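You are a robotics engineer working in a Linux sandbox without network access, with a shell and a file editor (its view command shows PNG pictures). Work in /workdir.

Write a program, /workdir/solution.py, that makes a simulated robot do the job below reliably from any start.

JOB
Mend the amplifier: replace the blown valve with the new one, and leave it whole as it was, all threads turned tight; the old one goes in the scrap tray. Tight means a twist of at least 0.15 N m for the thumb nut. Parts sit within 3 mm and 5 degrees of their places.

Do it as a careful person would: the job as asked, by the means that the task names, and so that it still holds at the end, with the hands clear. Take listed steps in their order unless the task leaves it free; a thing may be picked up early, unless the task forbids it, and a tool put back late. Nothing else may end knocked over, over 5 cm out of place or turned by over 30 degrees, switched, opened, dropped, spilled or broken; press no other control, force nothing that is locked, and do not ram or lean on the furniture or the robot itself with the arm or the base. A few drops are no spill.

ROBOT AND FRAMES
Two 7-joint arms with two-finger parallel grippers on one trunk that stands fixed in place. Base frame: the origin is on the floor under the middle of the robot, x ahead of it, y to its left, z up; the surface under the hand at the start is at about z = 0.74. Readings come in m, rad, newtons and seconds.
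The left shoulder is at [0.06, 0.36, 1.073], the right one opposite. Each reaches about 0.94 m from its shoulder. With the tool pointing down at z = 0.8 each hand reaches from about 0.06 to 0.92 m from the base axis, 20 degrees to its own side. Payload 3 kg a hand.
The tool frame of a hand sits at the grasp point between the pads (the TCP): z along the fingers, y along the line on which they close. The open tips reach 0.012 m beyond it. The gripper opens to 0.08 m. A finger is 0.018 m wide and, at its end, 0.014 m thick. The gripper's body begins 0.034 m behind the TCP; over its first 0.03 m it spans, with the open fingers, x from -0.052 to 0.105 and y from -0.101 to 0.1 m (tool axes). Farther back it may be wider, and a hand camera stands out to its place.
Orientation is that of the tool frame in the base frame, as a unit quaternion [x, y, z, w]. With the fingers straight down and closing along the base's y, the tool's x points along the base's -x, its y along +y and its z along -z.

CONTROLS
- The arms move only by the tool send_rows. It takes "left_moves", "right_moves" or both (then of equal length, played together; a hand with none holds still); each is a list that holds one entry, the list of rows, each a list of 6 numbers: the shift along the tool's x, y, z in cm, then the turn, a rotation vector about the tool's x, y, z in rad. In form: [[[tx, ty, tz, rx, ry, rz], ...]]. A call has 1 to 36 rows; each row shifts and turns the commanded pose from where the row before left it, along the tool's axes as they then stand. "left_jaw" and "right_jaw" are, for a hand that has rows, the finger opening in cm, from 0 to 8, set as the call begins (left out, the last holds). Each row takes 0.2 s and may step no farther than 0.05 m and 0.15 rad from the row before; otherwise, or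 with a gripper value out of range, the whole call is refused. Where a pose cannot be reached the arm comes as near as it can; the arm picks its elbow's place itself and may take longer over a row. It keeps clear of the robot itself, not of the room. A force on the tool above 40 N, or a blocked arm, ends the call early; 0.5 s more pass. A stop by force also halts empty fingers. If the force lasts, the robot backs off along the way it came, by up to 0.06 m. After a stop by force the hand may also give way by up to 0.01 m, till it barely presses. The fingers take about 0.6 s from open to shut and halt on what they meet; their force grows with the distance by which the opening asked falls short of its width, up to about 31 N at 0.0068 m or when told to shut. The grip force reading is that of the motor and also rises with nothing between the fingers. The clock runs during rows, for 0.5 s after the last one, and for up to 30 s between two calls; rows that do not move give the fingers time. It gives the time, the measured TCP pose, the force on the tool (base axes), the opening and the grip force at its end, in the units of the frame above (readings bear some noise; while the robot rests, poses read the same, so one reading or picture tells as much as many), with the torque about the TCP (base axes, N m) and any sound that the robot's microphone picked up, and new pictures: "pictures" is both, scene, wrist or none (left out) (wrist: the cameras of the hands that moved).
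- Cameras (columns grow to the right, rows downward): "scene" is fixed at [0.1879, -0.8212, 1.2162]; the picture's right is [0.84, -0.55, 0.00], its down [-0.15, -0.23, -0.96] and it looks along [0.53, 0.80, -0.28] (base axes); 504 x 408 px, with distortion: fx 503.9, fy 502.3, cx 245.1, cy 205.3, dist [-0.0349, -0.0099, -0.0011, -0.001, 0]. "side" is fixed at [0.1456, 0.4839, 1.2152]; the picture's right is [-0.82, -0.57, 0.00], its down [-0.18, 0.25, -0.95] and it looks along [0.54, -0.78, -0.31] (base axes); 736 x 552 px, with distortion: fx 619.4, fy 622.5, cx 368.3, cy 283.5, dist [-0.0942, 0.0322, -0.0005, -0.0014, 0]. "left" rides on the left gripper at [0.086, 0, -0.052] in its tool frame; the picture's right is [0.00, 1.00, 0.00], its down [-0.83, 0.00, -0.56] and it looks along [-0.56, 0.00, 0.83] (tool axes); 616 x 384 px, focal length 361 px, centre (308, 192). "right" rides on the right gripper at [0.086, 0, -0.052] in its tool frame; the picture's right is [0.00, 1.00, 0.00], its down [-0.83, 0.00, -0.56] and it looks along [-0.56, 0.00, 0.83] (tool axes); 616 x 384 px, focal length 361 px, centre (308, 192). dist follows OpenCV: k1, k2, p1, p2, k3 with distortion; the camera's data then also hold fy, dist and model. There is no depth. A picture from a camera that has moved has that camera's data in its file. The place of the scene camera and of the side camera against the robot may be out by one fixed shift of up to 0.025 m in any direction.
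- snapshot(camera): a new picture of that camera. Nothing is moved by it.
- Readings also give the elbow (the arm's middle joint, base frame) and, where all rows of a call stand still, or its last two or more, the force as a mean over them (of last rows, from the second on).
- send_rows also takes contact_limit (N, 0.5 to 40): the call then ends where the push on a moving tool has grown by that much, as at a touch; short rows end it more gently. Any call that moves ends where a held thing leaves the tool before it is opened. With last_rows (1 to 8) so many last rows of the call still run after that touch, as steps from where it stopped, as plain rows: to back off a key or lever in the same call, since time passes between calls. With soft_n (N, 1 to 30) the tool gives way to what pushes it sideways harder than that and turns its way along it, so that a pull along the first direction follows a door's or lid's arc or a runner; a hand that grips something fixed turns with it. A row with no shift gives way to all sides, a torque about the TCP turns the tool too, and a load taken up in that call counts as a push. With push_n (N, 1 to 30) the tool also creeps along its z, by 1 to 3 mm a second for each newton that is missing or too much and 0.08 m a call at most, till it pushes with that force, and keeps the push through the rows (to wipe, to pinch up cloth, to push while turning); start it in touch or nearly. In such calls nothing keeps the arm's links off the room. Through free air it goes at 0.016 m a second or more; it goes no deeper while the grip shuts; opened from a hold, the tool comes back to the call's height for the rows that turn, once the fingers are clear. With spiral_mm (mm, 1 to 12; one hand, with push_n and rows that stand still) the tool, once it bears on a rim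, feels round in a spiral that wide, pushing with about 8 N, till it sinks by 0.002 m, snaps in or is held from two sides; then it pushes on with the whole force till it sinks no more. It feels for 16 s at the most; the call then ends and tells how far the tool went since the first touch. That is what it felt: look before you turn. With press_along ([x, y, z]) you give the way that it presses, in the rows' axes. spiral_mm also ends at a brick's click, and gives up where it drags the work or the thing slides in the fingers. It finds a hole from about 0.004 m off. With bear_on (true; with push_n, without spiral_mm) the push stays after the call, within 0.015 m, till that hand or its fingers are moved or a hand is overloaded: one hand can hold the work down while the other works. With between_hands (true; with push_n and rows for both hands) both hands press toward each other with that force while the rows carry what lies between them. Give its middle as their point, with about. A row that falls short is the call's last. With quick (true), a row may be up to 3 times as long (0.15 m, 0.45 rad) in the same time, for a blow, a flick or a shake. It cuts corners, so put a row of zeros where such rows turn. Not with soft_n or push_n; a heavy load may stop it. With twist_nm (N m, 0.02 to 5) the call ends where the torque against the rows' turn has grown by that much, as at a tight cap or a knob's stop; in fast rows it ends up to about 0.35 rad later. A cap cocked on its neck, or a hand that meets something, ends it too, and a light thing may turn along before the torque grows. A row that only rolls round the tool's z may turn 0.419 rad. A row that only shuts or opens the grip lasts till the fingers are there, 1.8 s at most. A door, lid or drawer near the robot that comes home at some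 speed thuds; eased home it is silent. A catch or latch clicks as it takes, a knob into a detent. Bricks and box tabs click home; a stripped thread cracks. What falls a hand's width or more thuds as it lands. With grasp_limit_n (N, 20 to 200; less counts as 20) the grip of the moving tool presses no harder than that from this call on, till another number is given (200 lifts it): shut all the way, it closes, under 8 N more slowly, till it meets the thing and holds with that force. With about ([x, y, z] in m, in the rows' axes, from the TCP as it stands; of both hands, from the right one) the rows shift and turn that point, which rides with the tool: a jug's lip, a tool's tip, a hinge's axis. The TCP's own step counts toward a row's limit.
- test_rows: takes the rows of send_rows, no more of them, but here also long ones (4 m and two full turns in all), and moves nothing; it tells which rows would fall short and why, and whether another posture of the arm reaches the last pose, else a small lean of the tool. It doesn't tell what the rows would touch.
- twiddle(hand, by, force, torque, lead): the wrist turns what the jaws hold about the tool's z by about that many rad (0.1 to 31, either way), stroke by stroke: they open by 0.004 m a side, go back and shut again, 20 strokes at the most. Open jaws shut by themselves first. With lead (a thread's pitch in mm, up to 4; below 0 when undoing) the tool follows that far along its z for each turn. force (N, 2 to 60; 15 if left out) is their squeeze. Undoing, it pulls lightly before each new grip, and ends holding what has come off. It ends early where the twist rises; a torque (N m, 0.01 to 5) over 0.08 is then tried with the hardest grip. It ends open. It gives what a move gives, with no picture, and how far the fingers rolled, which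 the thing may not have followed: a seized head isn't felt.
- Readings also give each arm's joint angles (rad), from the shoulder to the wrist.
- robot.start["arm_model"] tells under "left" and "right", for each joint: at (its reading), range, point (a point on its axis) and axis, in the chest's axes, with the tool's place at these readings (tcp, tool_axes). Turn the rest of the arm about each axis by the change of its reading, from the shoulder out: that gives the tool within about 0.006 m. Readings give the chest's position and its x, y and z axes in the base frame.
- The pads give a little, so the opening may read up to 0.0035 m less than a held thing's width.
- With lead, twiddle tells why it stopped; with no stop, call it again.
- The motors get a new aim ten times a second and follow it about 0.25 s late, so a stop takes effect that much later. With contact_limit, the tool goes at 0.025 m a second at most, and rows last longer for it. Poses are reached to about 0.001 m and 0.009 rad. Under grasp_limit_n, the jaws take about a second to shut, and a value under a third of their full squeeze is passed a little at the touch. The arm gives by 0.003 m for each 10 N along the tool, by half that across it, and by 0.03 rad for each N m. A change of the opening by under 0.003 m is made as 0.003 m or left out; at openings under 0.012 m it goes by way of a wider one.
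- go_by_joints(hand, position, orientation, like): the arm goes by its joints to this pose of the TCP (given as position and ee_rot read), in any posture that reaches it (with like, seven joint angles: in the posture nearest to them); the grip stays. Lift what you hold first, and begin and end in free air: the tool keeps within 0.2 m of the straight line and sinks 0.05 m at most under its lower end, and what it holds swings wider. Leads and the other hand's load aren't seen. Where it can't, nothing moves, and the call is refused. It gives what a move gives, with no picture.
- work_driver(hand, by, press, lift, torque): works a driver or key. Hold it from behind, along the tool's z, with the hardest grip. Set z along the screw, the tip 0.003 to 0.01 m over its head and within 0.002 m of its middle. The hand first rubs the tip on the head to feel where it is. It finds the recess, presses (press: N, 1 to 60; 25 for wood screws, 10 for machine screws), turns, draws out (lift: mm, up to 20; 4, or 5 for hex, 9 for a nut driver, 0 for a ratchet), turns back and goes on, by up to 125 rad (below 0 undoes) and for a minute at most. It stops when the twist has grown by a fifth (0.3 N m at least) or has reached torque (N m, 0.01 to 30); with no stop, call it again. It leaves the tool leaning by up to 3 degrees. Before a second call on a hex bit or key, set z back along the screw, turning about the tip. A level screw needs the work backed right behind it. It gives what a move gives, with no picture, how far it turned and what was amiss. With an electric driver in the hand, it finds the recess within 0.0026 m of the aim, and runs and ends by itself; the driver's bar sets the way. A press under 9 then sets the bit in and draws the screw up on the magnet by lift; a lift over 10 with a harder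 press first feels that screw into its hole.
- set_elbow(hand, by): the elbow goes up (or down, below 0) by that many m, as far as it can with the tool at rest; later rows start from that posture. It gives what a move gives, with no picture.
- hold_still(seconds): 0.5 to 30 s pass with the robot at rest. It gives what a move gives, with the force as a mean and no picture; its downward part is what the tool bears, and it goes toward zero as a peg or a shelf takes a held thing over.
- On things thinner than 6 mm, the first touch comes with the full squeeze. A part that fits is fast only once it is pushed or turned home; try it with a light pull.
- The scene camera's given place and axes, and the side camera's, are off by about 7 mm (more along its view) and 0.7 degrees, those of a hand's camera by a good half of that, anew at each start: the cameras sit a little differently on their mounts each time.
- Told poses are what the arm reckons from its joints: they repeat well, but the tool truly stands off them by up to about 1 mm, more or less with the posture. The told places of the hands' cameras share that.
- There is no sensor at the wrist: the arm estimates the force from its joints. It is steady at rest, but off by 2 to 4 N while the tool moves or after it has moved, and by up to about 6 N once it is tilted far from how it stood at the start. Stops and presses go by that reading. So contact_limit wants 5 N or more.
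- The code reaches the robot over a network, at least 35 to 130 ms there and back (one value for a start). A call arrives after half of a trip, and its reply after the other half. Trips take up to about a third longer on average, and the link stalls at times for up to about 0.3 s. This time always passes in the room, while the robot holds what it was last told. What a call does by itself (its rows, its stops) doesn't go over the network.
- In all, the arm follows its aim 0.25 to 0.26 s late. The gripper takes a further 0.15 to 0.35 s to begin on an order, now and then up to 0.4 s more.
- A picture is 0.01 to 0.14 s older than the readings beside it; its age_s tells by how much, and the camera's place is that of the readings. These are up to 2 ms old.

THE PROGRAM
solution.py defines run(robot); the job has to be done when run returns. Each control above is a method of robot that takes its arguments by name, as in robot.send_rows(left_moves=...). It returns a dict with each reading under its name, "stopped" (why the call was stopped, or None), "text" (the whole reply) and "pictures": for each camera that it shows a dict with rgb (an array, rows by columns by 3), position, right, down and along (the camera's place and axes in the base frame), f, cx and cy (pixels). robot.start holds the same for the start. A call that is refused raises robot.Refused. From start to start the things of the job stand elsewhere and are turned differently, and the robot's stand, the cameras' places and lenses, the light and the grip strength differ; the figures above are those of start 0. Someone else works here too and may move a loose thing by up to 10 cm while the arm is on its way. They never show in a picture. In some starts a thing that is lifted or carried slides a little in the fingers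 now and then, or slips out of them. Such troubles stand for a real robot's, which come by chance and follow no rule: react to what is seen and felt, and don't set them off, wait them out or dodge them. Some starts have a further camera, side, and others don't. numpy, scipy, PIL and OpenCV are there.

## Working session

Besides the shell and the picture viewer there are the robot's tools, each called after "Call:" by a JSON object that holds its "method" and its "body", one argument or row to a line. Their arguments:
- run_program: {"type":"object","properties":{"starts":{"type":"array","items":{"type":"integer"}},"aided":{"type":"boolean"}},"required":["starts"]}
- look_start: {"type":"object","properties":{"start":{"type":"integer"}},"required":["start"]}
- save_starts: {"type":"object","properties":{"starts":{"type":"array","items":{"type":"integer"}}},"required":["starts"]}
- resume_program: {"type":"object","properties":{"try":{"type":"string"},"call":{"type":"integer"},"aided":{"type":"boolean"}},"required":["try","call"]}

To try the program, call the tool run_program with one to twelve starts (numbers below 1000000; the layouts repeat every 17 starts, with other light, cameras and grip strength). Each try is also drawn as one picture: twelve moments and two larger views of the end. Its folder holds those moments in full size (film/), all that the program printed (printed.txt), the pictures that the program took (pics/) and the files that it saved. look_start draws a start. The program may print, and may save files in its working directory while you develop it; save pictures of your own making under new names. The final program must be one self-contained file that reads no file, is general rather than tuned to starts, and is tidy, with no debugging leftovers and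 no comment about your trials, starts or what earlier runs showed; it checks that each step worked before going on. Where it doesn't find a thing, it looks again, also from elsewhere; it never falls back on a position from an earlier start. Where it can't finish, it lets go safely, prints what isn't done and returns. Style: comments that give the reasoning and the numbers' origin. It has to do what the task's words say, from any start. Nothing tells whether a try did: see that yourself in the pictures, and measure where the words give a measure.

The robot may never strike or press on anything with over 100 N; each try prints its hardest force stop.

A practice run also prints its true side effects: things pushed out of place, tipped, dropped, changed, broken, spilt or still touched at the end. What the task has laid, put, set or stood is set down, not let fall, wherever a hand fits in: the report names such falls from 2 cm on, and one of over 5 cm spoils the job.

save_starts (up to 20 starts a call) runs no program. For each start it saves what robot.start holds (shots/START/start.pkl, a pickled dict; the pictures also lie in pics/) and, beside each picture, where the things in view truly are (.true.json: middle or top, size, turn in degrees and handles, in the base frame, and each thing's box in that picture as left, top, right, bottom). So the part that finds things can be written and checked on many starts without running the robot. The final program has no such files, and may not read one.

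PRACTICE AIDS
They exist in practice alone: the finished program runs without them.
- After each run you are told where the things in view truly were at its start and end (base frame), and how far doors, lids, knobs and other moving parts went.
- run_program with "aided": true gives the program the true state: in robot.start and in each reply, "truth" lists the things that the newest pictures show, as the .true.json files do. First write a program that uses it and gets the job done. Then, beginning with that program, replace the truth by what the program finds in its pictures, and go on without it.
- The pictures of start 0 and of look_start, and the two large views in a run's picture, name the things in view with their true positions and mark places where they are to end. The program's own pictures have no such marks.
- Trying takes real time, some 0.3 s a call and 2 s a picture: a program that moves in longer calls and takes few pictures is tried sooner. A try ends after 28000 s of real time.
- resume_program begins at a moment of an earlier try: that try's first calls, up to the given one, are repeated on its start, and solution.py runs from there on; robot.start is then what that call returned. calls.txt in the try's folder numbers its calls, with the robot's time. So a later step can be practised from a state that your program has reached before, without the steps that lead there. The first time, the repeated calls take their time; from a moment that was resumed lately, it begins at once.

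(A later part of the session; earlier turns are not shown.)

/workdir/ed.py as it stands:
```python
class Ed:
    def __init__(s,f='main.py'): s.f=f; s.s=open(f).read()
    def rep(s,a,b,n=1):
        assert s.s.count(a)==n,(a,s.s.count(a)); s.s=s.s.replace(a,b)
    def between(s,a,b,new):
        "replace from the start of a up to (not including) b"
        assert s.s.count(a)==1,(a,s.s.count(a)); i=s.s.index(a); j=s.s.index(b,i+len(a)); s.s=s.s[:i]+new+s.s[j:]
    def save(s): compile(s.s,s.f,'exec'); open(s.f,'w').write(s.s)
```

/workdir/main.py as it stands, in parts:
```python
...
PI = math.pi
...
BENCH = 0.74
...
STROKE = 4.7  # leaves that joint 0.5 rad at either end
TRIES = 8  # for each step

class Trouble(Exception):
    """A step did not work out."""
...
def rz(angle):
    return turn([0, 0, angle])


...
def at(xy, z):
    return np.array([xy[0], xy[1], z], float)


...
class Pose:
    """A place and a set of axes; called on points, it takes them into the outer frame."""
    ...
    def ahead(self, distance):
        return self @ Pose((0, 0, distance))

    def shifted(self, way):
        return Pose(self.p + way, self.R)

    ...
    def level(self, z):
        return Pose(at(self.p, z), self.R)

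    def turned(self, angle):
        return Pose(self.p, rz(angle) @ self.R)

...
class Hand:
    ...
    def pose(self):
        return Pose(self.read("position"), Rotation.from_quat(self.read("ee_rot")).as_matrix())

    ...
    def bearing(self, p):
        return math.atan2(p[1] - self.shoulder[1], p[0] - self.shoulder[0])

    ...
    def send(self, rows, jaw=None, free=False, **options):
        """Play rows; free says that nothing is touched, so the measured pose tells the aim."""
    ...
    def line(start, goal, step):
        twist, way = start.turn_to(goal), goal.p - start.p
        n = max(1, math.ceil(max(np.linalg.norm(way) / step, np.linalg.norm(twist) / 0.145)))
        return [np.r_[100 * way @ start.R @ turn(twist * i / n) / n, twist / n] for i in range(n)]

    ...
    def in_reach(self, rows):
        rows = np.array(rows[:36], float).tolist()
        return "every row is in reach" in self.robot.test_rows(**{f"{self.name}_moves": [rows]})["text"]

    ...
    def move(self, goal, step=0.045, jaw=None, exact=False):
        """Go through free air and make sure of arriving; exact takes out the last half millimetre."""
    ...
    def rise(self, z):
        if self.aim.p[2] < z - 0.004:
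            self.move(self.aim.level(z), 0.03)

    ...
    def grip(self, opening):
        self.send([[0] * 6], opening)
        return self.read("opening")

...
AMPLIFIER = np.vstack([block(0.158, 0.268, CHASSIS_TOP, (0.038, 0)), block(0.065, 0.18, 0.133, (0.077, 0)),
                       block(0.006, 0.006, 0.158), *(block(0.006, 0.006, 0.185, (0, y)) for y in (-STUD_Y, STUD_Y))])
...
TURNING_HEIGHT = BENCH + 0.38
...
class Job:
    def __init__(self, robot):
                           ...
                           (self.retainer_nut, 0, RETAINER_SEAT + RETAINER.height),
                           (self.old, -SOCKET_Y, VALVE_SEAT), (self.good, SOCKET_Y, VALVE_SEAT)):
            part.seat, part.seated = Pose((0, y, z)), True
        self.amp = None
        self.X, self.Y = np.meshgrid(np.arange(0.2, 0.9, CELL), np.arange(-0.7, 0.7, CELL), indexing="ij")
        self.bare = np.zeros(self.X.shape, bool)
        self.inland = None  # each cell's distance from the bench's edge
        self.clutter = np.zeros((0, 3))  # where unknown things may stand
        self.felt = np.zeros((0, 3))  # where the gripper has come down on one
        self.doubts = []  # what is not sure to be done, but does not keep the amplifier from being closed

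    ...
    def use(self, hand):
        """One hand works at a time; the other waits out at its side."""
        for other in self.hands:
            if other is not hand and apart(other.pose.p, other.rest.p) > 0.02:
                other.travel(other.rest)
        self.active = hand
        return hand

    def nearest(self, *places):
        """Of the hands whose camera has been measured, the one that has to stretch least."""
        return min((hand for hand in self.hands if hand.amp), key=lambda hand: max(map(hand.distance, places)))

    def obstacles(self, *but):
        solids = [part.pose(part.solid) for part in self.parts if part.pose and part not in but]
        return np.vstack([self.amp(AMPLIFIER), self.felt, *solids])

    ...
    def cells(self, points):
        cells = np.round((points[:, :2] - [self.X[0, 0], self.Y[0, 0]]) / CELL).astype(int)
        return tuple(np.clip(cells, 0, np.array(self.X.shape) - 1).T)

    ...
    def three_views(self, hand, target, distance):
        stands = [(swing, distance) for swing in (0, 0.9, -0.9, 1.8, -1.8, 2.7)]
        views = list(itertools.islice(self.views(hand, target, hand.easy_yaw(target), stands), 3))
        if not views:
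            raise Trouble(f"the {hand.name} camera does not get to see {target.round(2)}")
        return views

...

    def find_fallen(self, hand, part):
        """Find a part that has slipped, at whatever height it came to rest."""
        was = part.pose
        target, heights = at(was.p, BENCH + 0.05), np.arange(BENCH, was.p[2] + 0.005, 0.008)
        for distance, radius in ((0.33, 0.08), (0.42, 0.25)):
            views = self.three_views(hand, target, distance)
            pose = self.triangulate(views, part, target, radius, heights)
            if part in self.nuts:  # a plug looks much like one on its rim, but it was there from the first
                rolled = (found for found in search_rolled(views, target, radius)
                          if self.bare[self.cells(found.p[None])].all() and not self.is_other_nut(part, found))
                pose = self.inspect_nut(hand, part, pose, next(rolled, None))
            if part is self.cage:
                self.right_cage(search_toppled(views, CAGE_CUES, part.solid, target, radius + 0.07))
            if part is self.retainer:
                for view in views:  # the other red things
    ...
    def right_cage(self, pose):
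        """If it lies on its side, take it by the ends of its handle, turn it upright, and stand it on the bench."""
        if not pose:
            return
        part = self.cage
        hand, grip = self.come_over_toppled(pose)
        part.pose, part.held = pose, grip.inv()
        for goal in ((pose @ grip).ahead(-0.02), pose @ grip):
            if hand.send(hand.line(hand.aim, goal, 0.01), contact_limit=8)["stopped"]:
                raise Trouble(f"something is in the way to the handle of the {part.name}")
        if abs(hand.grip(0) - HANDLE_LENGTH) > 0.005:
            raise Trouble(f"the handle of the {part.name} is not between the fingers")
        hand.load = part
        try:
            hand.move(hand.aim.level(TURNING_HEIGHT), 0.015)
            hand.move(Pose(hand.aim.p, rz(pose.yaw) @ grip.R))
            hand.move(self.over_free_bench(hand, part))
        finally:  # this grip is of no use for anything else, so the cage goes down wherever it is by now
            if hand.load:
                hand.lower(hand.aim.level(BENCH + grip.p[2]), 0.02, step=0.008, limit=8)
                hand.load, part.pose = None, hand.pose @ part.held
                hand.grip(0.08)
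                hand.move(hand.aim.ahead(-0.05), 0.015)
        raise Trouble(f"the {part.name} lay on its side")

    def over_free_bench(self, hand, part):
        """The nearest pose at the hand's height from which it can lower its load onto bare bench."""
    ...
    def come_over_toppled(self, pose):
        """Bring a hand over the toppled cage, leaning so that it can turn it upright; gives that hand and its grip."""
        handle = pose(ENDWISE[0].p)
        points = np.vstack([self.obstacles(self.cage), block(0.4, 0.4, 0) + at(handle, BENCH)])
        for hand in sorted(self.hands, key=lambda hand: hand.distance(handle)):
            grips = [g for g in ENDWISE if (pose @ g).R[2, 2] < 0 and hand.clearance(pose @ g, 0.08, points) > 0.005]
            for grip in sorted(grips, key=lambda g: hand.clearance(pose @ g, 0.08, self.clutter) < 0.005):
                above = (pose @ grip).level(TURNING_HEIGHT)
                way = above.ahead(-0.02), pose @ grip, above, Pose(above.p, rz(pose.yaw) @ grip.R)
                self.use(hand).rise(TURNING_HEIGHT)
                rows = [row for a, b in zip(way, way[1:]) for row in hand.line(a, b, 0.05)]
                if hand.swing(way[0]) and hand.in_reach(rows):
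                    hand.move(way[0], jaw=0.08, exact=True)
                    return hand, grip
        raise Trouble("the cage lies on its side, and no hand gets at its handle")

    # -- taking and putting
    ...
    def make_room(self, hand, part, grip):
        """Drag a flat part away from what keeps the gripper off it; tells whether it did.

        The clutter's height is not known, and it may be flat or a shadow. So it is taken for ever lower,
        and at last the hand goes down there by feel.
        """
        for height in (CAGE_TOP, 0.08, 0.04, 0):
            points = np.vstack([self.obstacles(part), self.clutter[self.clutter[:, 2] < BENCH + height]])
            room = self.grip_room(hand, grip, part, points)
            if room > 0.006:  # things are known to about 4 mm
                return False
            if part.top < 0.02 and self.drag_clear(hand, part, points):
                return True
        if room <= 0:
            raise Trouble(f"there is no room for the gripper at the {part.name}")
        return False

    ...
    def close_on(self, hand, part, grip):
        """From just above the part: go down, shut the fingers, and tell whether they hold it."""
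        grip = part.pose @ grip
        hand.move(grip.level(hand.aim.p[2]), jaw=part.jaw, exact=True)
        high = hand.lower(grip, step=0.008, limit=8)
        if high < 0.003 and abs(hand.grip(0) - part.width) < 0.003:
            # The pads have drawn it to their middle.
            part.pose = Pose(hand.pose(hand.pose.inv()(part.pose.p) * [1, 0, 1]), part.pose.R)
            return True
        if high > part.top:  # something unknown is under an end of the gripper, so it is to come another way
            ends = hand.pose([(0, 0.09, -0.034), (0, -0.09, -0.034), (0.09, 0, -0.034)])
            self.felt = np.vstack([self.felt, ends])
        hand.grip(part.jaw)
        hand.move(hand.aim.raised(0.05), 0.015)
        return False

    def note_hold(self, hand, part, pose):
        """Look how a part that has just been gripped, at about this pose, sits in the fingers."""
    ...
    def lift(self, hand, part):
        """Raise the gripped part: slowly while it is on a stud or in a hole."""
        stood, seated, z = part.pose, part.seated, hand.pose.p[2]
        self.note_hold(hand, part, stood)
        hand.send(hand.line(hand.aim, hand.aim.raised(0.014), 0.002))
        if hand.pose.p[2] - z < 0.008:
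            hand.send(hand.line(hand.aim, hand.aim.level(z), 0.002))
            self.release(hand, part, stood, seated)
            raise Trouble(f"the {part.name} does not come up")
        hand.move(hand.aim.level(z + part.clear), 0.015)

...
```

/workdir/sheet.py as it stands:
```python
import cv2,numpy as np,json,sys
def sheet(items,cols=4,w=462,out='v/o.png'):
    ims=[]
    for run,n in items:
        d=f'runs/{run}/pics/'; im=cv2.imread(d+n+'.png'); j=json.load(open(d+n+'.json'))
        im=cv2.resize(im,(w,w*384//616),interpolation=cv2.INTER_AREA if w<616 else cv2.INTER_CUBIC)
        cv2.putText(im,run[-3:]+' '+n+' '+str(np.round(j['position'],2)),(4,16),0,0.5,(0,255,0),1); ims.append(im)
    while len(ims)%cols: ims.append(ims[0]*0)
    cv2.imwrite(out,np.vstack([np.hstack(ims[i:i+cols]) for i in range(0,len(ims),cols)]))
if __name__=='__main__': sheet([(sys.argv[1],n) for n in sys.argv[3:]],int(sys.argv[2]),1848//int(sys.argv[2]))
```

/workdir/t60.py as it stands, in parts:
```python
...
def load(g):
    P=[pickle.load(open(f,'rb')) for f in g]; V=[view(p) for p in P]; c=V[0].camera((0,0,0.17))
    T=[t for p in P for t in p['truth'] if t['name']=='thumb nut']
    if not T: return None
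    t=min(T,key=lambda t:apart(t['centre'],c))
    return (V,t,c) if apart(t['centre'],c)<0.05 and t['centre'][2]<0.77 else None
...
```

View /workdir/v/o256.png

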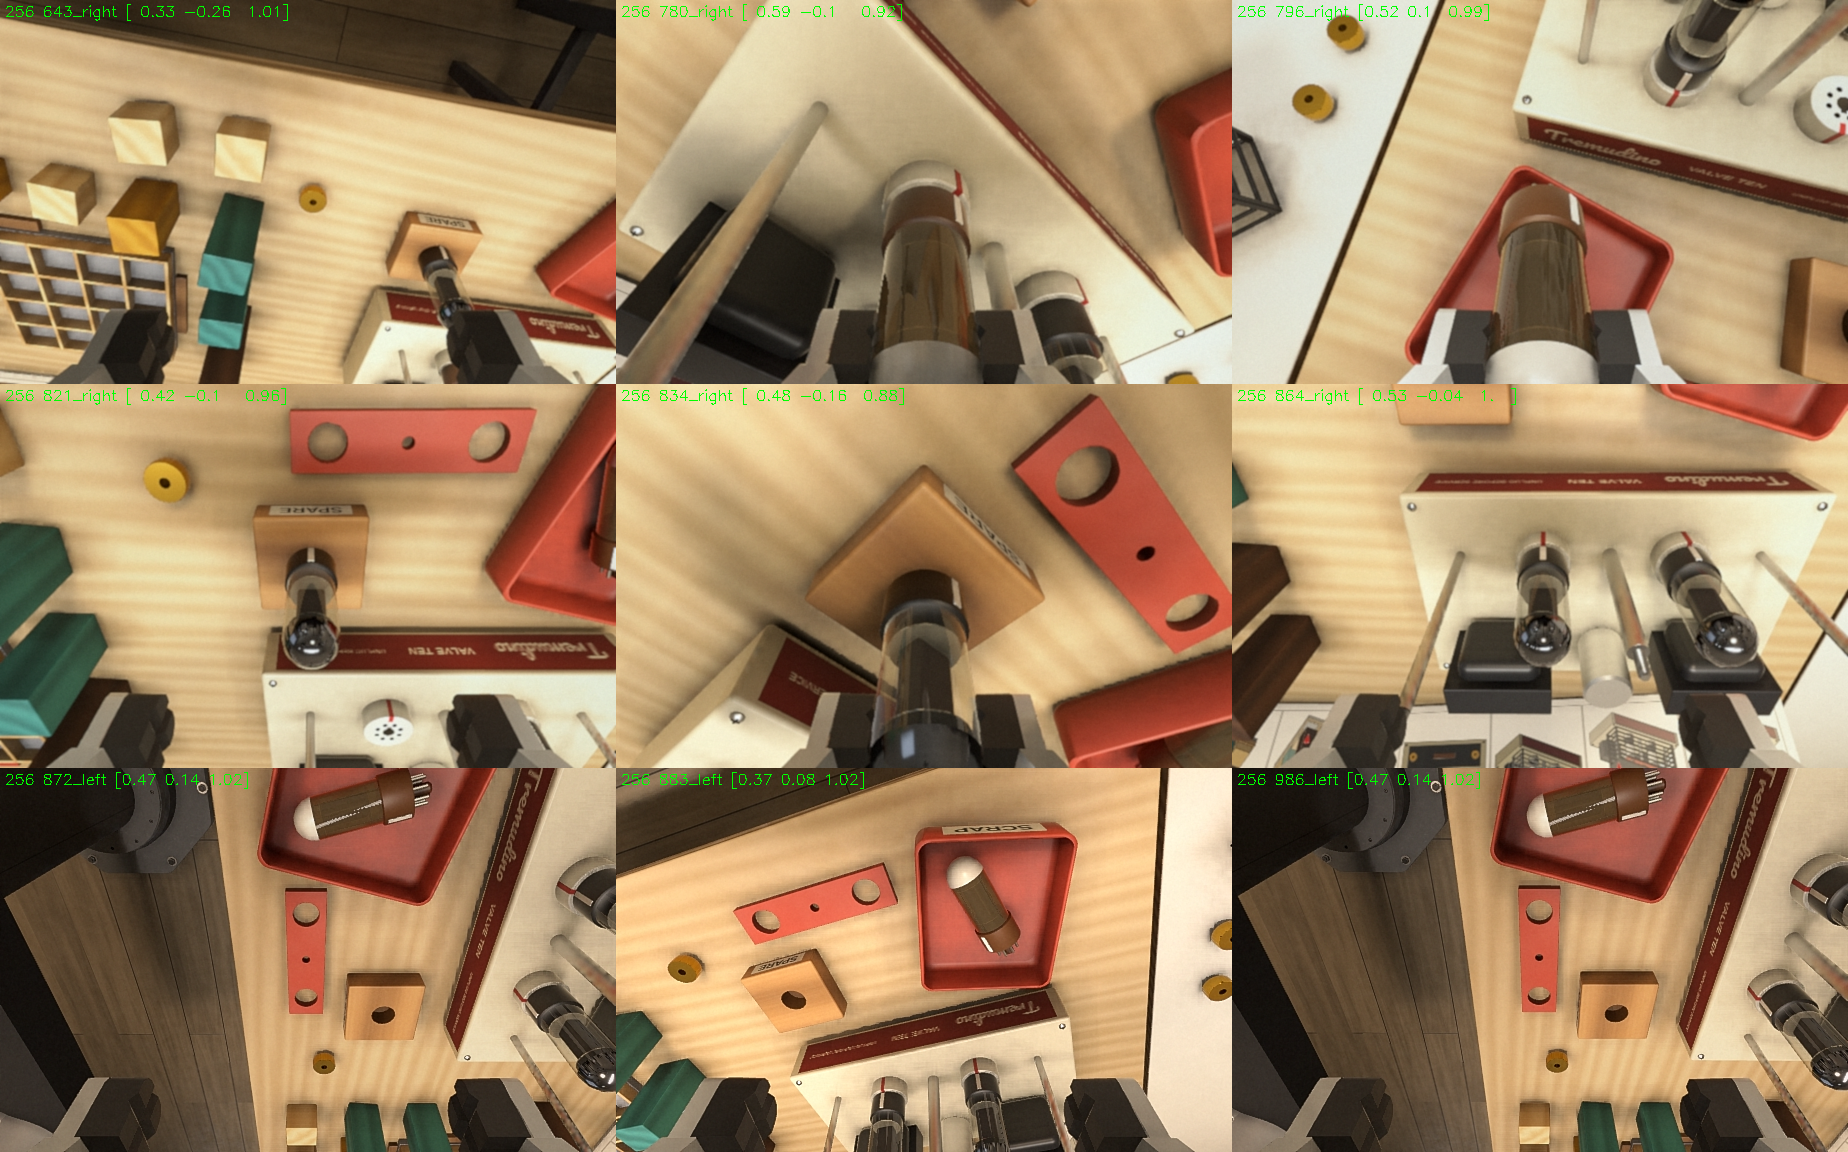

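View /workdir/v/o.png

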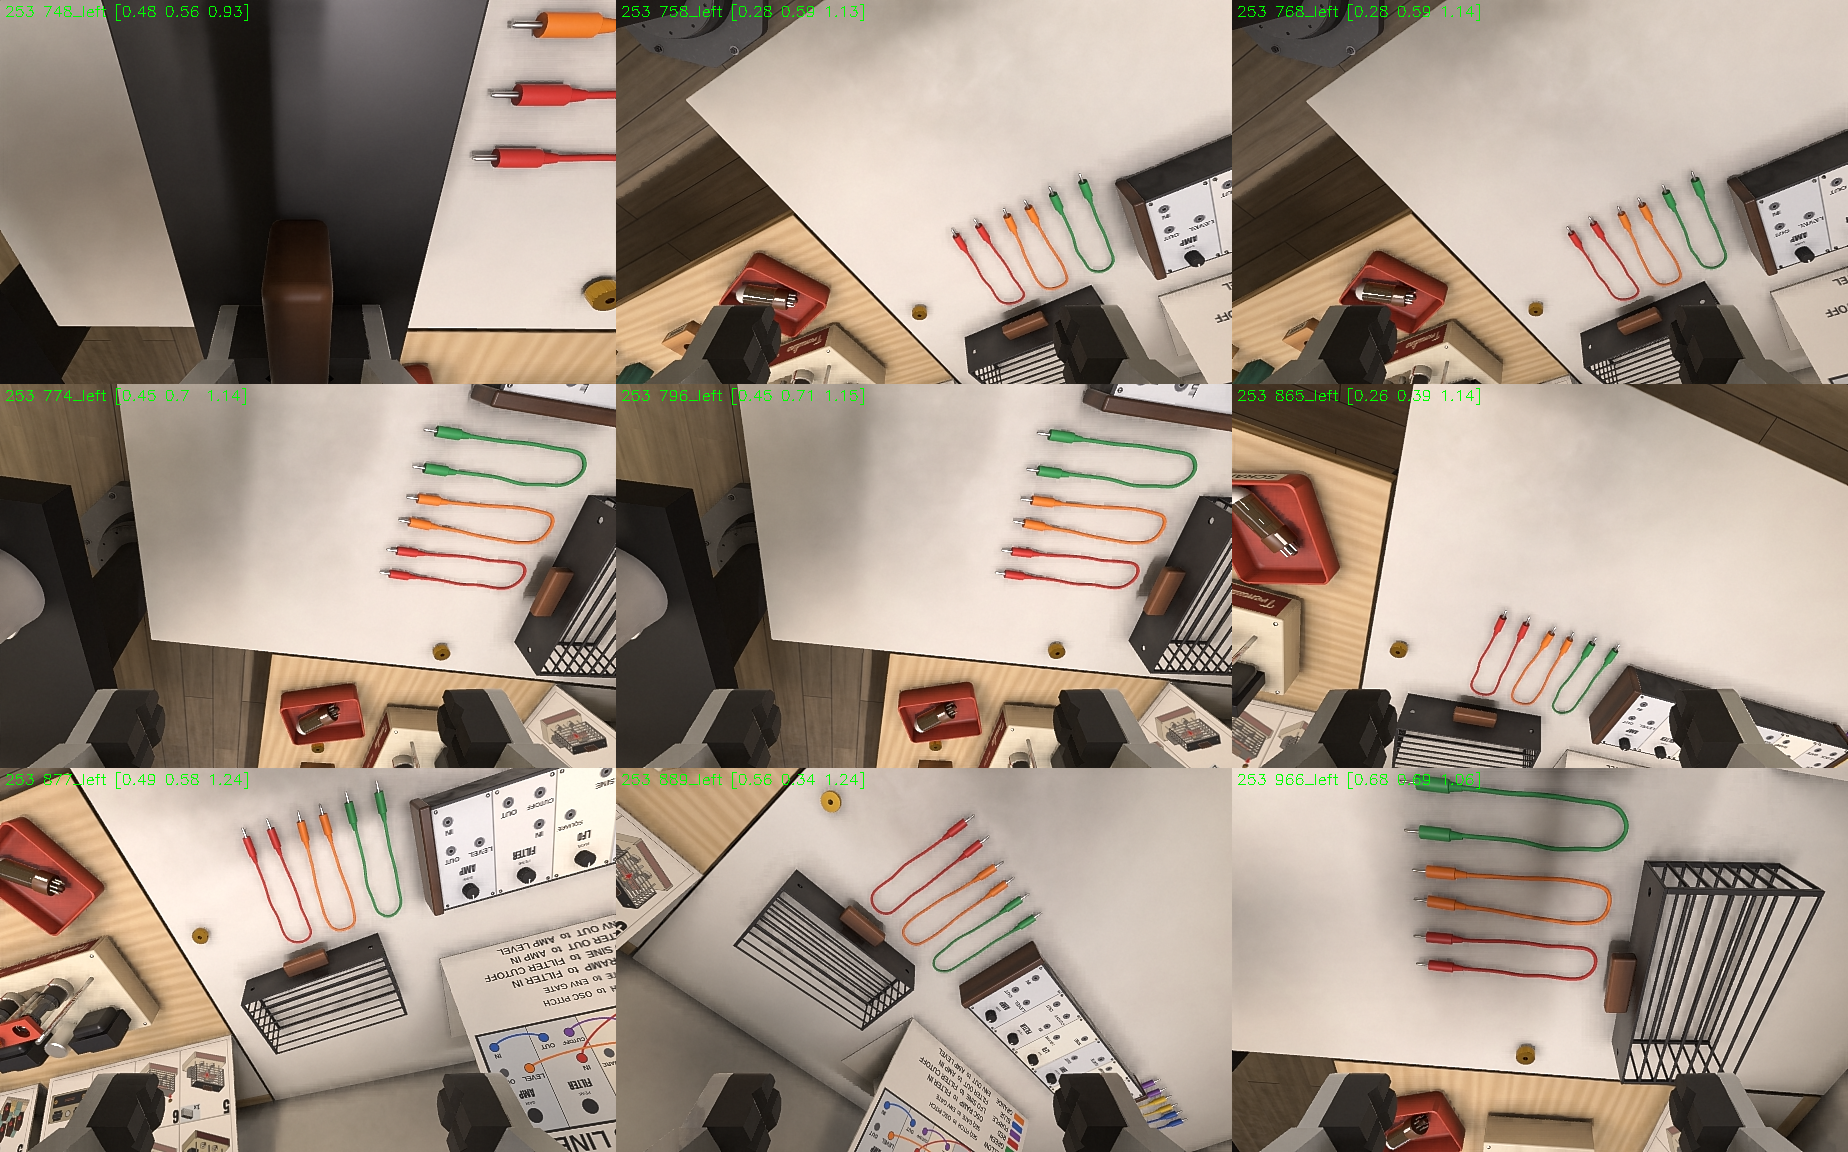

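```bash
cd /workdir; python sheet.py 073_start256 4 529_left 560_left 566_left 573_left 594_left 599_right 629_right 636_right 647_right 662_right 668_right 699_right 705_right 709_right 762_left 766_left; ls runs/073_start256/pics | grep png | sed 's/.png//' | head -75 | tail -40 | tr '\n' ' '; echo; for f in 748 758; do python -c "
import json;d=json.load(open('runs/073_start253/pics/${f}_left.json'));print(d.get('position'),d.get('t'))"; done; awk '$1>690 && $1<725{printf "%s:%s:%s ", $1,$2,substr($4,1,4)}' runs/073_start253/calls.txt; echo; cat wrap.py replay.py
```

```text
151_right 163_left 225_left 235_left 241_left 251_left 310_left 320_left 326_left 336_left 347_left 353_left 364_left 422_left 435_left 438_left 441_left 446_left 452_left 460_left 464_left 470_left 490_left 500_left 503_left 506_left 510_left 513_left 516_left 521_left 529_left 536_left 541_left 560_left 566_left 573_left 594_left 599_right 617_right 620_right 
[0.4792, 0.5564, 0.933] None
[0.2822, 0.5851, 1.1321] None
691:1037.5:snap 692:1039.8:send 693:1039.9:test 694:1042.3:send 695:1042.3:test 696:1043.5:send 697:1044.9:send 698:1046.7:send 699:1048.6:go_b 700:1049.9:send 701:1050.0:snap 702:1052.4:go_b 703:1053.2:send 704:1053.2:snap 705:1057.0:go_b 706:1057.8:send 707:1057.9:snap 708:1089.9:go_b 709:1090.7:send 710:1091.0:snap 711:1093.6:go_b 712:1094.3:send 713:1094.4:snap 714:1098.1:go_b 715:1098.9:send 716:1099.0:snap 717:1129.8:send 718:1131.6:send 719:1136.4:go_b 720:1137.2:send 721:1138.0:send 722:1138.1:snap 723:1139.1:send 724:1141.0:go_b 
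"""dev only: logs calls, saves pictures and truth"""
import sys,pickle,traceback,inspect,time,math
import numpy as np, cv2
import main
DROP=0
class Proxy:
    def __init__(s,robot):
        s.r=robot; s.start=robot.start; s.Refused=robot.Refused; s.n=0; s.log=open('log.txt','w',buffering=1); s.job=None; s.truth=[]; s.t=0; s.calls=0; s.q=None; s.k=0; s.dropped=-1; s.rng=np.random.default_rng(int(1e6*abs(robot.start['left_position'][0]*robot.start['right_position'][1]))+int(time.time())%1000)
    def where(s):
        out=[]; f=sys._getframe(2)
        while f:
            if f.f_code.co_filename.endswith('main.py') and f.f_code.co_name not in('call','send','run','<lambda>','<genexpr>'): out.append(f.f_code.co_name)
            f=f.f_back
        return '>'.join(out[::-1])
    def drop(s,name,w,kw):
        "stress test: let go of the load in mid-carry"
        if not DROP or name!='send_rows' or not('carry' in w or w.endswith('lift>move')) or s.dropped==s.k: return
        h='left' if 'left_moves' in kw else 'right'; hh=[x for x in s.job.hands if x.name==h][0]; part=hh.load; rows=kw[h+'_moves'][0]
        if not part or not part.face or len(rows)<2 or s.rng.random()>DROP*(0.4 if 'lift' in w else 1)*(0.3 if part.name=='cage' else 1): return
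        s.dropped=s.k; k=int(s.rng.integers(0,len(rows))); go=lambda r,**o:s.r.send_rows(**{h+'_moves':[r]},**o)
        if k: go(rows[:k]); s.calls+=1
        go(rows[k:k+3],**{h+'_jaw':100*part.width+0.5}); s.calls+=1
        rep=dict(go([[0]*6],**{h+'_jaw':0})); rep['stopped']='the held thing left the tool'
        T=[t for t in rep.get('truth') or [] if t['name']==kind(part)]
        print('    DROP',part.name,rep[h+'_position'],w[-22:],[(t['centre'],t['tilt']) for t in T],file=s.log)
        return rep
    def __getattr__(s,name):
        def f(**kw):
            s.calls+=1; w=s.where()
            try: rep=s.drop(name,w,kw) or getattr(s.r,name)(**kw)
            except s.Refused as x: print(f'#{s.calls} REFUSED',w,name,x,kw.get('position'),file=s.log); raise
            if name=='test_rows':
                if 'every row' not in rep['text']: print(f'#{s.calls} REACH',w,rep['text'][:200],file=s.log)
                return rep
            s.t=rep.get('t',s.t)
            if name=='snapshot':
                cam=kw['camera']; p=dict(rep['pictures'][cam]); s.truth=rep.get('truth') or []
                p['png']=cv2.imencode('.png',p.pop('rgb'))[1]; p['truth']=s.truth; p['where']=w; p['t']=s.t; p['call']=s.calls
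                if cam in('left','right'):
                    h=[h for h in s.job.hands if h.name==cam][0]
                    p.update(tcp=h.pose.p,R=h.pose.R,opening=h.read('opening'),hand=cam,mount=h.mount,load=h.load and h.load.name,held=h.load and (h.load.held.p,h.load.held.R),amp=h.amp and (h.amp.p,h.amp.R))
                fn=f"p{s.n:03d}_{cam}_{'-'.join(w.split('>')[:-1][-2:])}.pkl"; s.n+=1
                pickle.dump(p,open(fn,'wb')); print(f'#{s.calls} t={s.t:.0f} PIC {fn}',file=s.log)
                return rep
            h=kw.get('hand') or ('left' if 'left_moves' in kw else 'right'); g=lambda k:rep.get(f'{h}_{k}')
            P=main.Pose(g('position'),main.Rotation.from_quat(g('ee_rot')).as_matrix())
            ex=' | '.join(l for l in rep['text'].split('\n') if not l.startswith(('left','right','chest','t:','stops so')))
            ex=ex.replace("the force on the tool changed by as much as was asked; the commanded pose now lies on the row's line, as far along as the tool got",'touch')
            o=' '.join(f"{k.split('_')[-1] if 'jaw' in k else k}={round(v,2) if isinstance(v,float) else v}" for k,v in kw.items() if not k.endswith('moves') and k!='hand')
            print(f"#{s.calls} t={s.t:.0f} {h[0]} {w} {o or ''} p={g('position')} yaw={P.yaw:.3f} q7={g('joint angles')[6]:.2f} q={','.join(f'{x:.1f}' for x in g('joint angles')[:6])} el={g('elbow')[2]:.2f} F={g('ft_force')} Tz={g('torque')[2]} o={g('opening')} g={g('finger_force')} {ex[:300]}",file=s.log)
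            if 'do_up' in w and (name=='twiddle' or w.endswith('stroke')):
                T=[t for t in rep.get('truth') or [] if t['name']=='thumb nut']
                if T: t=min(T,key=lambda t:np.linalg.norm(t['centre']-P.p)); print('    NUT',t['centre'],t['yaw'],t['tilt'],file=s.log)
            hh=[x for x in s.job.hands if x.name==h][0]; part=hh.load
            T=[t for t in rep.get('truth') or [] if part and t['name']==kind(part)]
            if T:
                t=min(T,key=lambda t:np.linalg.norm(t['centre']-P.p)); q=P.inv()(np.array(t['centre']))*1e3; tilt=t['tilt']-math.degrees(P.tilt)
                if s.q is None or s.q[0] is not getattr(part,"first_held",part): s.q=(getattr(part,"first_held",part),q,tilt)
                elif np.linalg.norm(q-s.q[1])>2.2 or abs(tilt-s.q[2])>2.5:
                    print(f'    SLID {part.name} #{s.calls} {w[-40:]} z={P.p[2]:.3f} d={(q-s.q[1]).round(1).tolist()} tilt {s.q[2]:.0f}->{tilt:.0f} o={g("opening")}',file=s.log); s.q=(getattr(part,"first_held",part),q,tilt)
            return rep
        return f
KIND={'nut':'thumb nut','cage':'valve cage','retainer':'valve retainer','blown valve':'blown valve','new valve':'valve','scrap tray':'scrap tray'}
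def kind(part): return KIND['nut' if part.name.endswith('nut') else part.name]
def compare(px,part,pose):
    hz={'thumb nut':.007,'valve cage':.0745,'valve retainer':.004,'valve':.046,'blown valve':.046,'scrap tray':.0175}[kind(part)]
    c=pose((0,0,hz)); T=[t for t in px.truth if t['name']==kind(part)]
    out=f'{part.name} at {c.round(4).tolist()} yaw {math.degrees(pose.yaw):.1f} tilt {math.degrees(pose.tilt):.1f}'
    if T:
        t=min(T,key=lambda t:np.linalg.norm(t['centre']-c)); out+=f" ERR {((c-t['centre'])*1e3).round(1).tolist()} yaw {main.wrap(math.degrees(pose.yaw)-t['yaw']-90,360):.1f} truetilt {t['tilt']}"
    return out
def attach(px):
    J=main.Job; say=lambda *a:print('   ',*a,file=px.log)
    def after(name,fn):
        if not hasattr(J,name): return
        raw=J.__dict__[name]; st=isinstance(raw,staticmethod); old=raw.__func__ if st else raw
        def new(*a,**k):
            r=old(*a,**k)
            try: fn(r,*(a if st else a[1:]),**k)
            except Exception: traceback.print_exc(file=px.log)
            return r
        setattr(J,name,staticmethod(new) if st else new)
    init=J.__init__
    def newinit(s,robot): px.job=s; init(s,robot)
    J.__init__=newinit
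    after('sight',lambda r,view,part,*a,**k:say('SIGHT',compare(px,part,r)+(' UPTURNED' if part.face is main.UPTURNED else '') if r else f'{part.name} none; truth '+str([(t['centre'],t['tilt']) for t in px.truth if t['name']==kind(part)])))
    def held(tag):
        def f(r,hand,part,*a,**k):
            d=part.held@part.first_held.inv()
            say(tag,r,compare(px,part,hand.pose@part.held),f'sup0 {part.first_seen.support:.2f} slid',(d.p*1e3).round(1).tolist(),np.degrees(main.Pose().turn_to(d)).round(1).tolist())
        return f
    sih=J.__dict__['seen_in_hand'].__func__
    def newsih(view,hand,part,*a):
        r=sih(view,hand,part,*a)
        if not hand.load: say('HOLD',compare(px,part,hand.pose@part.held),f'sup0 {r.support:.2f}')
        return r
    J.seen_in_hand=staticmethod(newsih)
    after('check_tray',lambda r:say('NOTE tray',px.job.doubts,[(t['centre'],t['tilt']) for t in px.truth if t['name'] in('blown valve','scrap tray')]))
    after('see_panel',lambda r,hand:say('PANEL',r and (((hand.amp.inv()@r).p*1e3).round(1).tolist(),round(math.degrees(r.yaw-hand.amp.yaw),2),round(float(r.support),2),round(float(r.score),2))))
    after('check_hold',held('CHECK'))
    after('find_fallen',lambda r,hand,part:say('FALLEN',compare(px,part,part.pose)))
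    after('read_mark',lambda r,hand,part:say('MARK',compare(px,part,part.pose)))
    after('calibrate',lambda r,hand:say('CAL',hand.name,(hand.mount*1e3).round(1).tolist(),hand.amp.p.round(4).tolist(),round(math.degrees(hand.amp.yaw),2),[t['centre'] for t in px.truth if t['name']=='valve cage']))
    after('free_spot',lambda r,part,*a:say('SPOT',part.name,r.p.round(3).tolist(),round(r.yaw,2)))
    oldatt=J.attempt
    def attempt(s,step):
        C=lambda p:p and main.Pose(p.p,p.R)
        st=dict(hands=[dict(mount=h.mount,amp=C(h.amp),panel=C(h.panel)) for h in s.hands],job=dict(amp=C(s.amp),bare=s.bare,inland=s.inland,clutter=s.clutter),
                parts=[dict(pose=C(p.pose),seat=C(p.seat),spot=C(p.spot),seated=p.seated,risen=p.risen,lost=p.lost) for p in s.parts],active=s.hands.index(s.active),k=px.k)
        pickle.dump(st,open(f'state{px.k:02d}.st','wb')); say('STEP',px.k,s.steps()[px.k%15][0],'after call',px.calls); px.k+=1
        return oldatt(s,step)
    J.attempt=attempt
    oldinit=Exception.__init__
    def tinit(s,*a): oldinit(s,*a); say('TROUBLE',*a)
    main.Trouble.__init__=main.Slipped.__init__=tinit
def resume(robot,path,patch=None,n=99):
    "go on from a saved step"
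    st=pickle.load(open(path,'rb')); init=main.Job.__init__; steps=main.Job.steps; first=[True]
    def newinit(s,robot):
        init(s,robot); s.__dict__.update(st['job']); s.active=s.hands[st['active']]; robot.k=st['k']
        for o,d in zip(s.hands+s.parts,st['hands']+st['parts']): o.__dict__.update(d)
        if patch: patch(s)
    def newsteps(s):
        k=st['k'] if first[0] else 0; m=n if first[0] else 99; first[0]=False; return steps(s)[k:k+m]
    main.Job.__init__=newinit; main.Job.steps=newsteps; run(robot)
def run(robot):
    px=Proxy(robot); attach(px); t0=time.process_time()
    try: main.run(px)
    except Exception: traceback.print_exc(file=px.log); print(traceback.format_exc()[-300:])
    print(f'cpu {time.process_time()-t0:.0f}',file=px.log)
    try:
        for c in('scene',): px.snapshot(camera=c)
    except Exception: pass
"dev: rebuild the state after prepare() from an unaided run's pictures"
import sys,json,glob,pickle,itertools,numpy as np,cv2
import main; from main import *
run=sys.argv[1]
fs=sorted(glob.glob(f'runs/{run}/pics/*.png'),key=lambda f:int(f.split('/')[-1].split('_')[0])); fs=[f for f in fs if not f.split('/')[-1].startswith('000_')]
CAM=Pose(CAMERA,np.array([[0,1,0],[-0.83,0,-0.5577],[-0.5577,0,0.83]]).T)
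class R:
    class Refused(Exception): pass
    start={f'{h}_{k}':v for h in('left','right') for k,v in (('position',[0.3,0,1.1]),('ee_rot',[0,1,0,0]),('opening',0.08))}
    n=0
    def snapshot(s,camera):
        f=fs[s.n]; s.n+=1; assert camera in f,(camera,f)
        p=json.load(open(f[:-4]+'.json')); p['rgb']=cv2.imread(f)[:,:,::-1]
        t=Pose(p['position'],np.array([p[k] for k in('right','down','along')]).T)@CAM.inv()
        off=np.linalg.norm(t.p-s.goal.p)
        if off>0.01: print('differs',f,off)
        return {'pictures':{camera:p},camera+'_position':t.p,camera+'_ee_rot':Rotation.from_matrix(t.R).as_quat()}
r=R()
def travel(s,goal,*a,**k):
    s.aim=goal; s.readings[s.name+'_position']=goal.p; r.goal=goal
Hand.travel=travel
j=Job(r); j.prepare(); print('pictures used',r.n,fs[r.n-1])
C=lambda p:p and Pose(p.p,p.R)
st=dict(hands=[dict(mount=h.mount,amp=C(h.amp),panel=C(h.panel)) for h in j.hands],job=dict(amp=C(j.amp),bare=j.bare,inland=j.inland,clutter=j.clutter),
    parts=[dict(pose=C(p.pose),seat=C(p.seat),spot=C(p.spot),seated=p.seated,risen=p.risen,lost=p.lost) for p in j.parts],active=j.hands.index(j.active),k=1)
pickle.dump(st,open(f'runs/{run}/state01.st','wb'))
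for h in j.hands: print(h.name,(h.mount*1e3).round(1),h.amp and h.amp.p)
for p in j.parts: print(p.name,p.pose and p.pose.p.round(3),p.spot and (p.spot.p.round(3),round(p.spot.yaw,2)))
```

View /workdir/v/o.png

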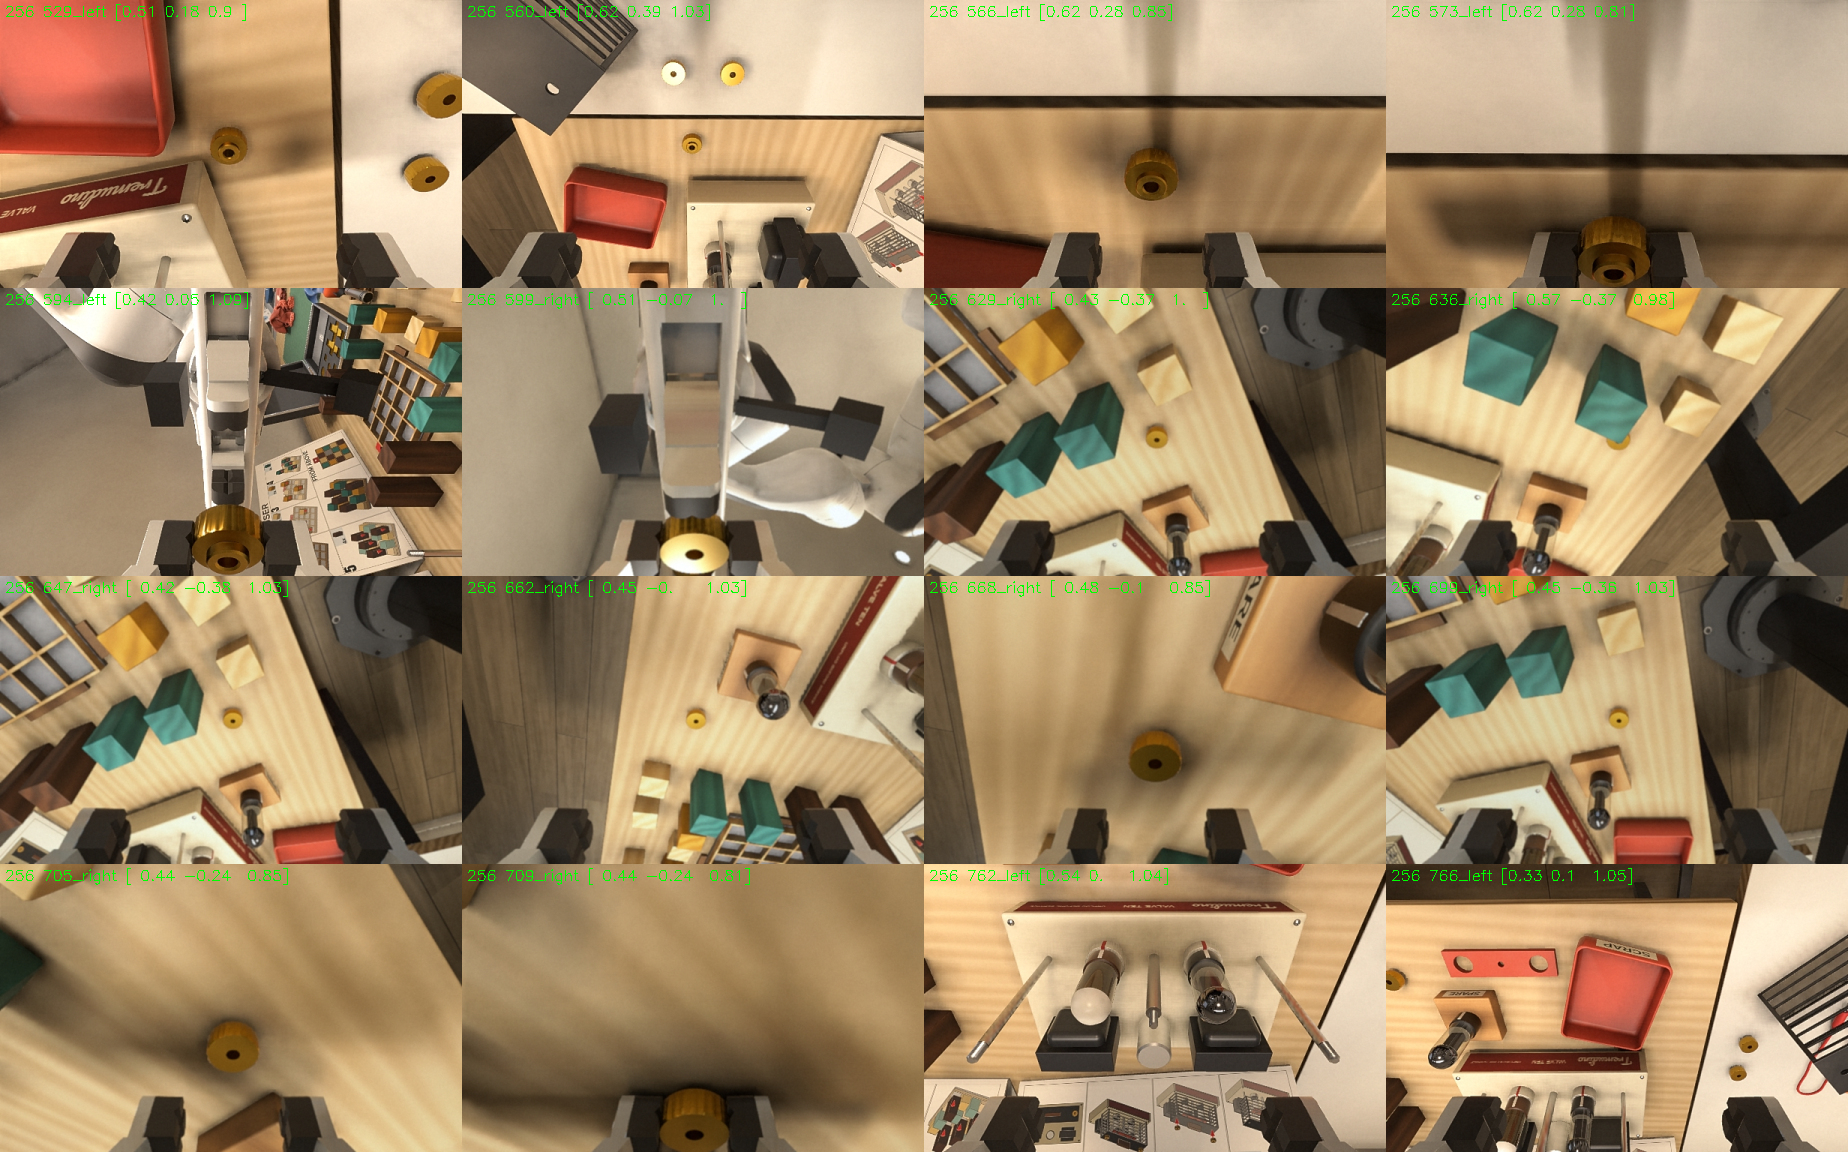

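```bash
cd /workdir; python - <<'E'
from ed import Ed
e=Ed()
e.rep("TRIES = 8  # for each step","TRIES = 12  # for each step")
e.rep('''        self.felt = np.zeros((0, 3))  # where the gripper has come down on one
''','''        self.felt = []  # where the gripper may have come down on one, on its way to the part in hand
''')
e.rep("np.vstack([self.amp(AMPLIFIER), self.felt, *solids])","np.vstack([self.amp(AMPLIFIER), *self.felt, *solids])")
e.rep('''            ends = hand.pose([(0, 0.09, -0.034), (0, -0.09, -0.034), (0.09, 0, -0.034)])
            self.felt = np.vstack([self.felt, ends])
''','''            self.felt.append(hand.pose([(0, 0.09, -0.034), (0, -0.09, -0.034), (0.09, 0, -0.034)]))
''')
e.rep('''        if room <= 0:
            raise Trouble(f"there is no room''','''        if room <= 0:
            self.felt.clear()  # most of those places are free, so they must not bar the way for good
            raise Trouble(f"there is no room''')
e.rep('''        self.note_hold(hand, part, stood)
        hand.send(''','''        self.felt.clear()
        self.note_hold(hand, part, stood)
        hand.send(''')
e.rep('''    def find_fallen(self, hand, part):
        """Find a part that has slipped, at whatever height it came to rest."""
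        was = part.pose
        target, heights = at(was.p, BENCH + 0.05), np.arange(BENCH, was.p[2] + 0.005, 0.008)
        for distance, radius in ((0.33, 0.08), (0.42, 0.25)):
            views = self.three_views(hand, target, distance)
''','''    def look_round(self, hand, fell):
        """Pictures of where a part fell, with the area to search; then of the bench round about, as it may tumble."""
        target, heights = at(fell, BENCH + 0.05), np.arange(BENCH, fell[2] + 0.005, 0.008)
        for distance, radius in ((0.33, 0.08), (0.42, 0.25)):
            yield self.three_views(hand, target, distance), target, radius, heights
        for place in (target + rz(k * PI / 3) @ (0.3, 0, 0) for k in (0, 1, -1, 2, -2, 3)):
            if self.inland[self.cells(place[None])] > 0:
                with contextlib.suppress(Trouble):  # it is out of sight for either hand
                    yield self.three_views(self.use(self.nearest(place)), place, 0.42), place, 0.2, [BENCH]

    def find_fallen(self, hand, part):
        """Find a part that has slipped, at whatever height it came to rest."""
        was = part.pose
        for views, target, radius, heights in self.look_round(hand, was.p):
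            hand = self.active
''')
e.rep("        hand, grip = self.come_over_toppled(pose)\n","        hand, grip, righting = self.come_over_toppled(pose)\n")
e.rep('''            hand.move(Pose(hand.aim.p, rz(pose.yaw) @ grip.R))
            hand.move(self.over_free_bench(hand, part))
''','''            for goal in righting:
                hand.move(goal, 0.025)
            hand.move(self.over_free_bench(hand, part))
''')
e.rep('''        """Bring a hand over the toppled cage, leaning so that it can turn it upright; gives that hand and its grip."""
''','''        """Bring a hand over the toppled cage; gives that hand, its grip, and the poses that turn the cage upright."""
''')
e.rep('''                above = (pose @ grip).level(TURNING_HEIGHT)
                way = above.ahead(-0.02), pose @ grip, above, Pose(above.p, rz(pose.yaw) @ grip.R)
                self.use(hand).rise(TURNING_HEIGHT)
                rows = [row for a, b in zip(way, way[1:]) for row in hand.line(a, b, 0.05)]
                if hand.swing(way[0]) and hand.in_reach(rows):
                    hand.move(way[0], jaw=0.08, exact=True)
                    return hand, grip
        raise Trouble("the cage lies on its side, and no hand gets at its handle")
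''','''                start = (pose @ grip).level(TURNING_HEIGHT).ahead(-0.02)
                self.use(hand).rise(TURNING_HEIGHT)
                righting = hand.swing(start) and self.plan_righting(hand, pose, grip)
                if righting:
                    hand.move(start, jaw=0.08, exact=True)
                    return hand, grip, righting
        raise Trouble("the cage lies on its side, and no hand gets at its handle")

    def plan_righting(self, hand, pose, grip):
        """Where in the air the wrist can follow the turn: right there, or else drawn in or swung round a little."""
        above = (pose @ grip).level(TURNING_HEIGHT)
        for swing, inward in itertools.product((0, 0.8, -0.8), (0, 0.1, -0.1, 0.2, 0.3)):
            lying = above.shifted(rz(hand.bearing(above.p)) @ (-inward, 0, 0)).turned(swing)
            way = hand.aim, pose @ grip, above, lying, Pose(lying.p, rz(pose.yaw + swing) @ grip.R)
            rows = [row for a, b in zip(way, way[1:]) for row in hand.line(a, b, 0.1)]
            if (not inward or self.inland[self.cells(lying.p[None])] > 0.04) and hand.in_reach(rows):
                return way[-2:]
        return None
''')
e.save()
E
awk 'length>120' main.py; python -c "import main"; grep -n felt main.py; cat stub_toppled.py; python replay.py 073_start253; awk '$1>=880 && $4=="snapshot"{printf "%s:%s ", $1,$2}' runs/073_start253/calls.txt
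```

```text
869:        self.felt = []  # where the gripper may have come down on one, on its way to the part in hand
888:        return np.vstack([self.amp(AMPLIFIER), *self.felt, *solids])
1411:            self.felt.clear()  # most of those places are free, so they must not bar the way for good
1522:            self.felt.append(hand.pose([(0, 0.09, -0.034), (0, -0.09, -0.034), (0.09, 0, -0.034)]))
1539:        self.felt.clear()
1737:            self.doubts.append(f"tighten the {part.name} (it was not felt to get tight)")
import sys; sys.path.insert(0,'/workdir')
import wrap, main, numpy as np
CASES=[('046_start222',3,'left',(0.44,0.49),3),('031_start9',3,'right',(0.603,0.057),3),('031_start11',3,'right',(0.3695,0.2299),3),('032_start12',3,'left',(0.5061,0.2687),3)]
def run(robot):
    def off(c): return main.apart(robot.start[c[2]+'_position'],c[3])
    name,k,h,_,i=min(CASES,key=off); print(name,robot.start[h+'_position'])
    def patch(j):
        j.active=j.hands[h=='right']; p=j.parts[i]; p.seated=False; p.lost=True
        p.pose=main.Pose(main.at(robot.start[h+'_position'],0.96))
    wrap.resume(robot,f'/workdir/runs/{name}/state{k:02d}.st',patch,1)
pictures used 28 runs/073_start253/pics/132_right.png
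left [ 2.4 -0.5 -1.4  3.5 -1.1  1. ] [0.70581283 0.05511718 0.74      ]
right [ 0.9 -1.8 -8.8 -5.5 -4.5 -0.4] [0.70573182 0.05637432 0.74      ]
right cage nut [ 0.706 -0.046  0.915] (array([0.56, 0.05, 0.74]), 0.0)
left cage nut [0.706 0.156 0.915] (array([0.71, 0.34, 0.74]), 0.0)
retainer's nut [0.706 0.055 0.888] (array([0.65, 0.34, 0.74]), 0.0)
cage [0.706 0.055 0.79 ] (array([0.48, 0.47, 0.74]), 0.0)
retainer [0.706 0.055 0.88 ] (array([0.77, 0.37, 0.74]), 0.79)
blown valve [0.706 0.01  0.792] None
good valve [0.706 0.1   0.792] None
new valve [ 0.578 -0.056  0.748] None
scrap tray [0.554 0.162 0.74 ] None
valve holder [ 0.578 -0.056  0.74 ] None
882:1526.7 888:1536.0 891:1539.1 894:1543.5 916:1587.3 921:1591.7 927:1602.6 930:1605.7 933:1610.1 
```

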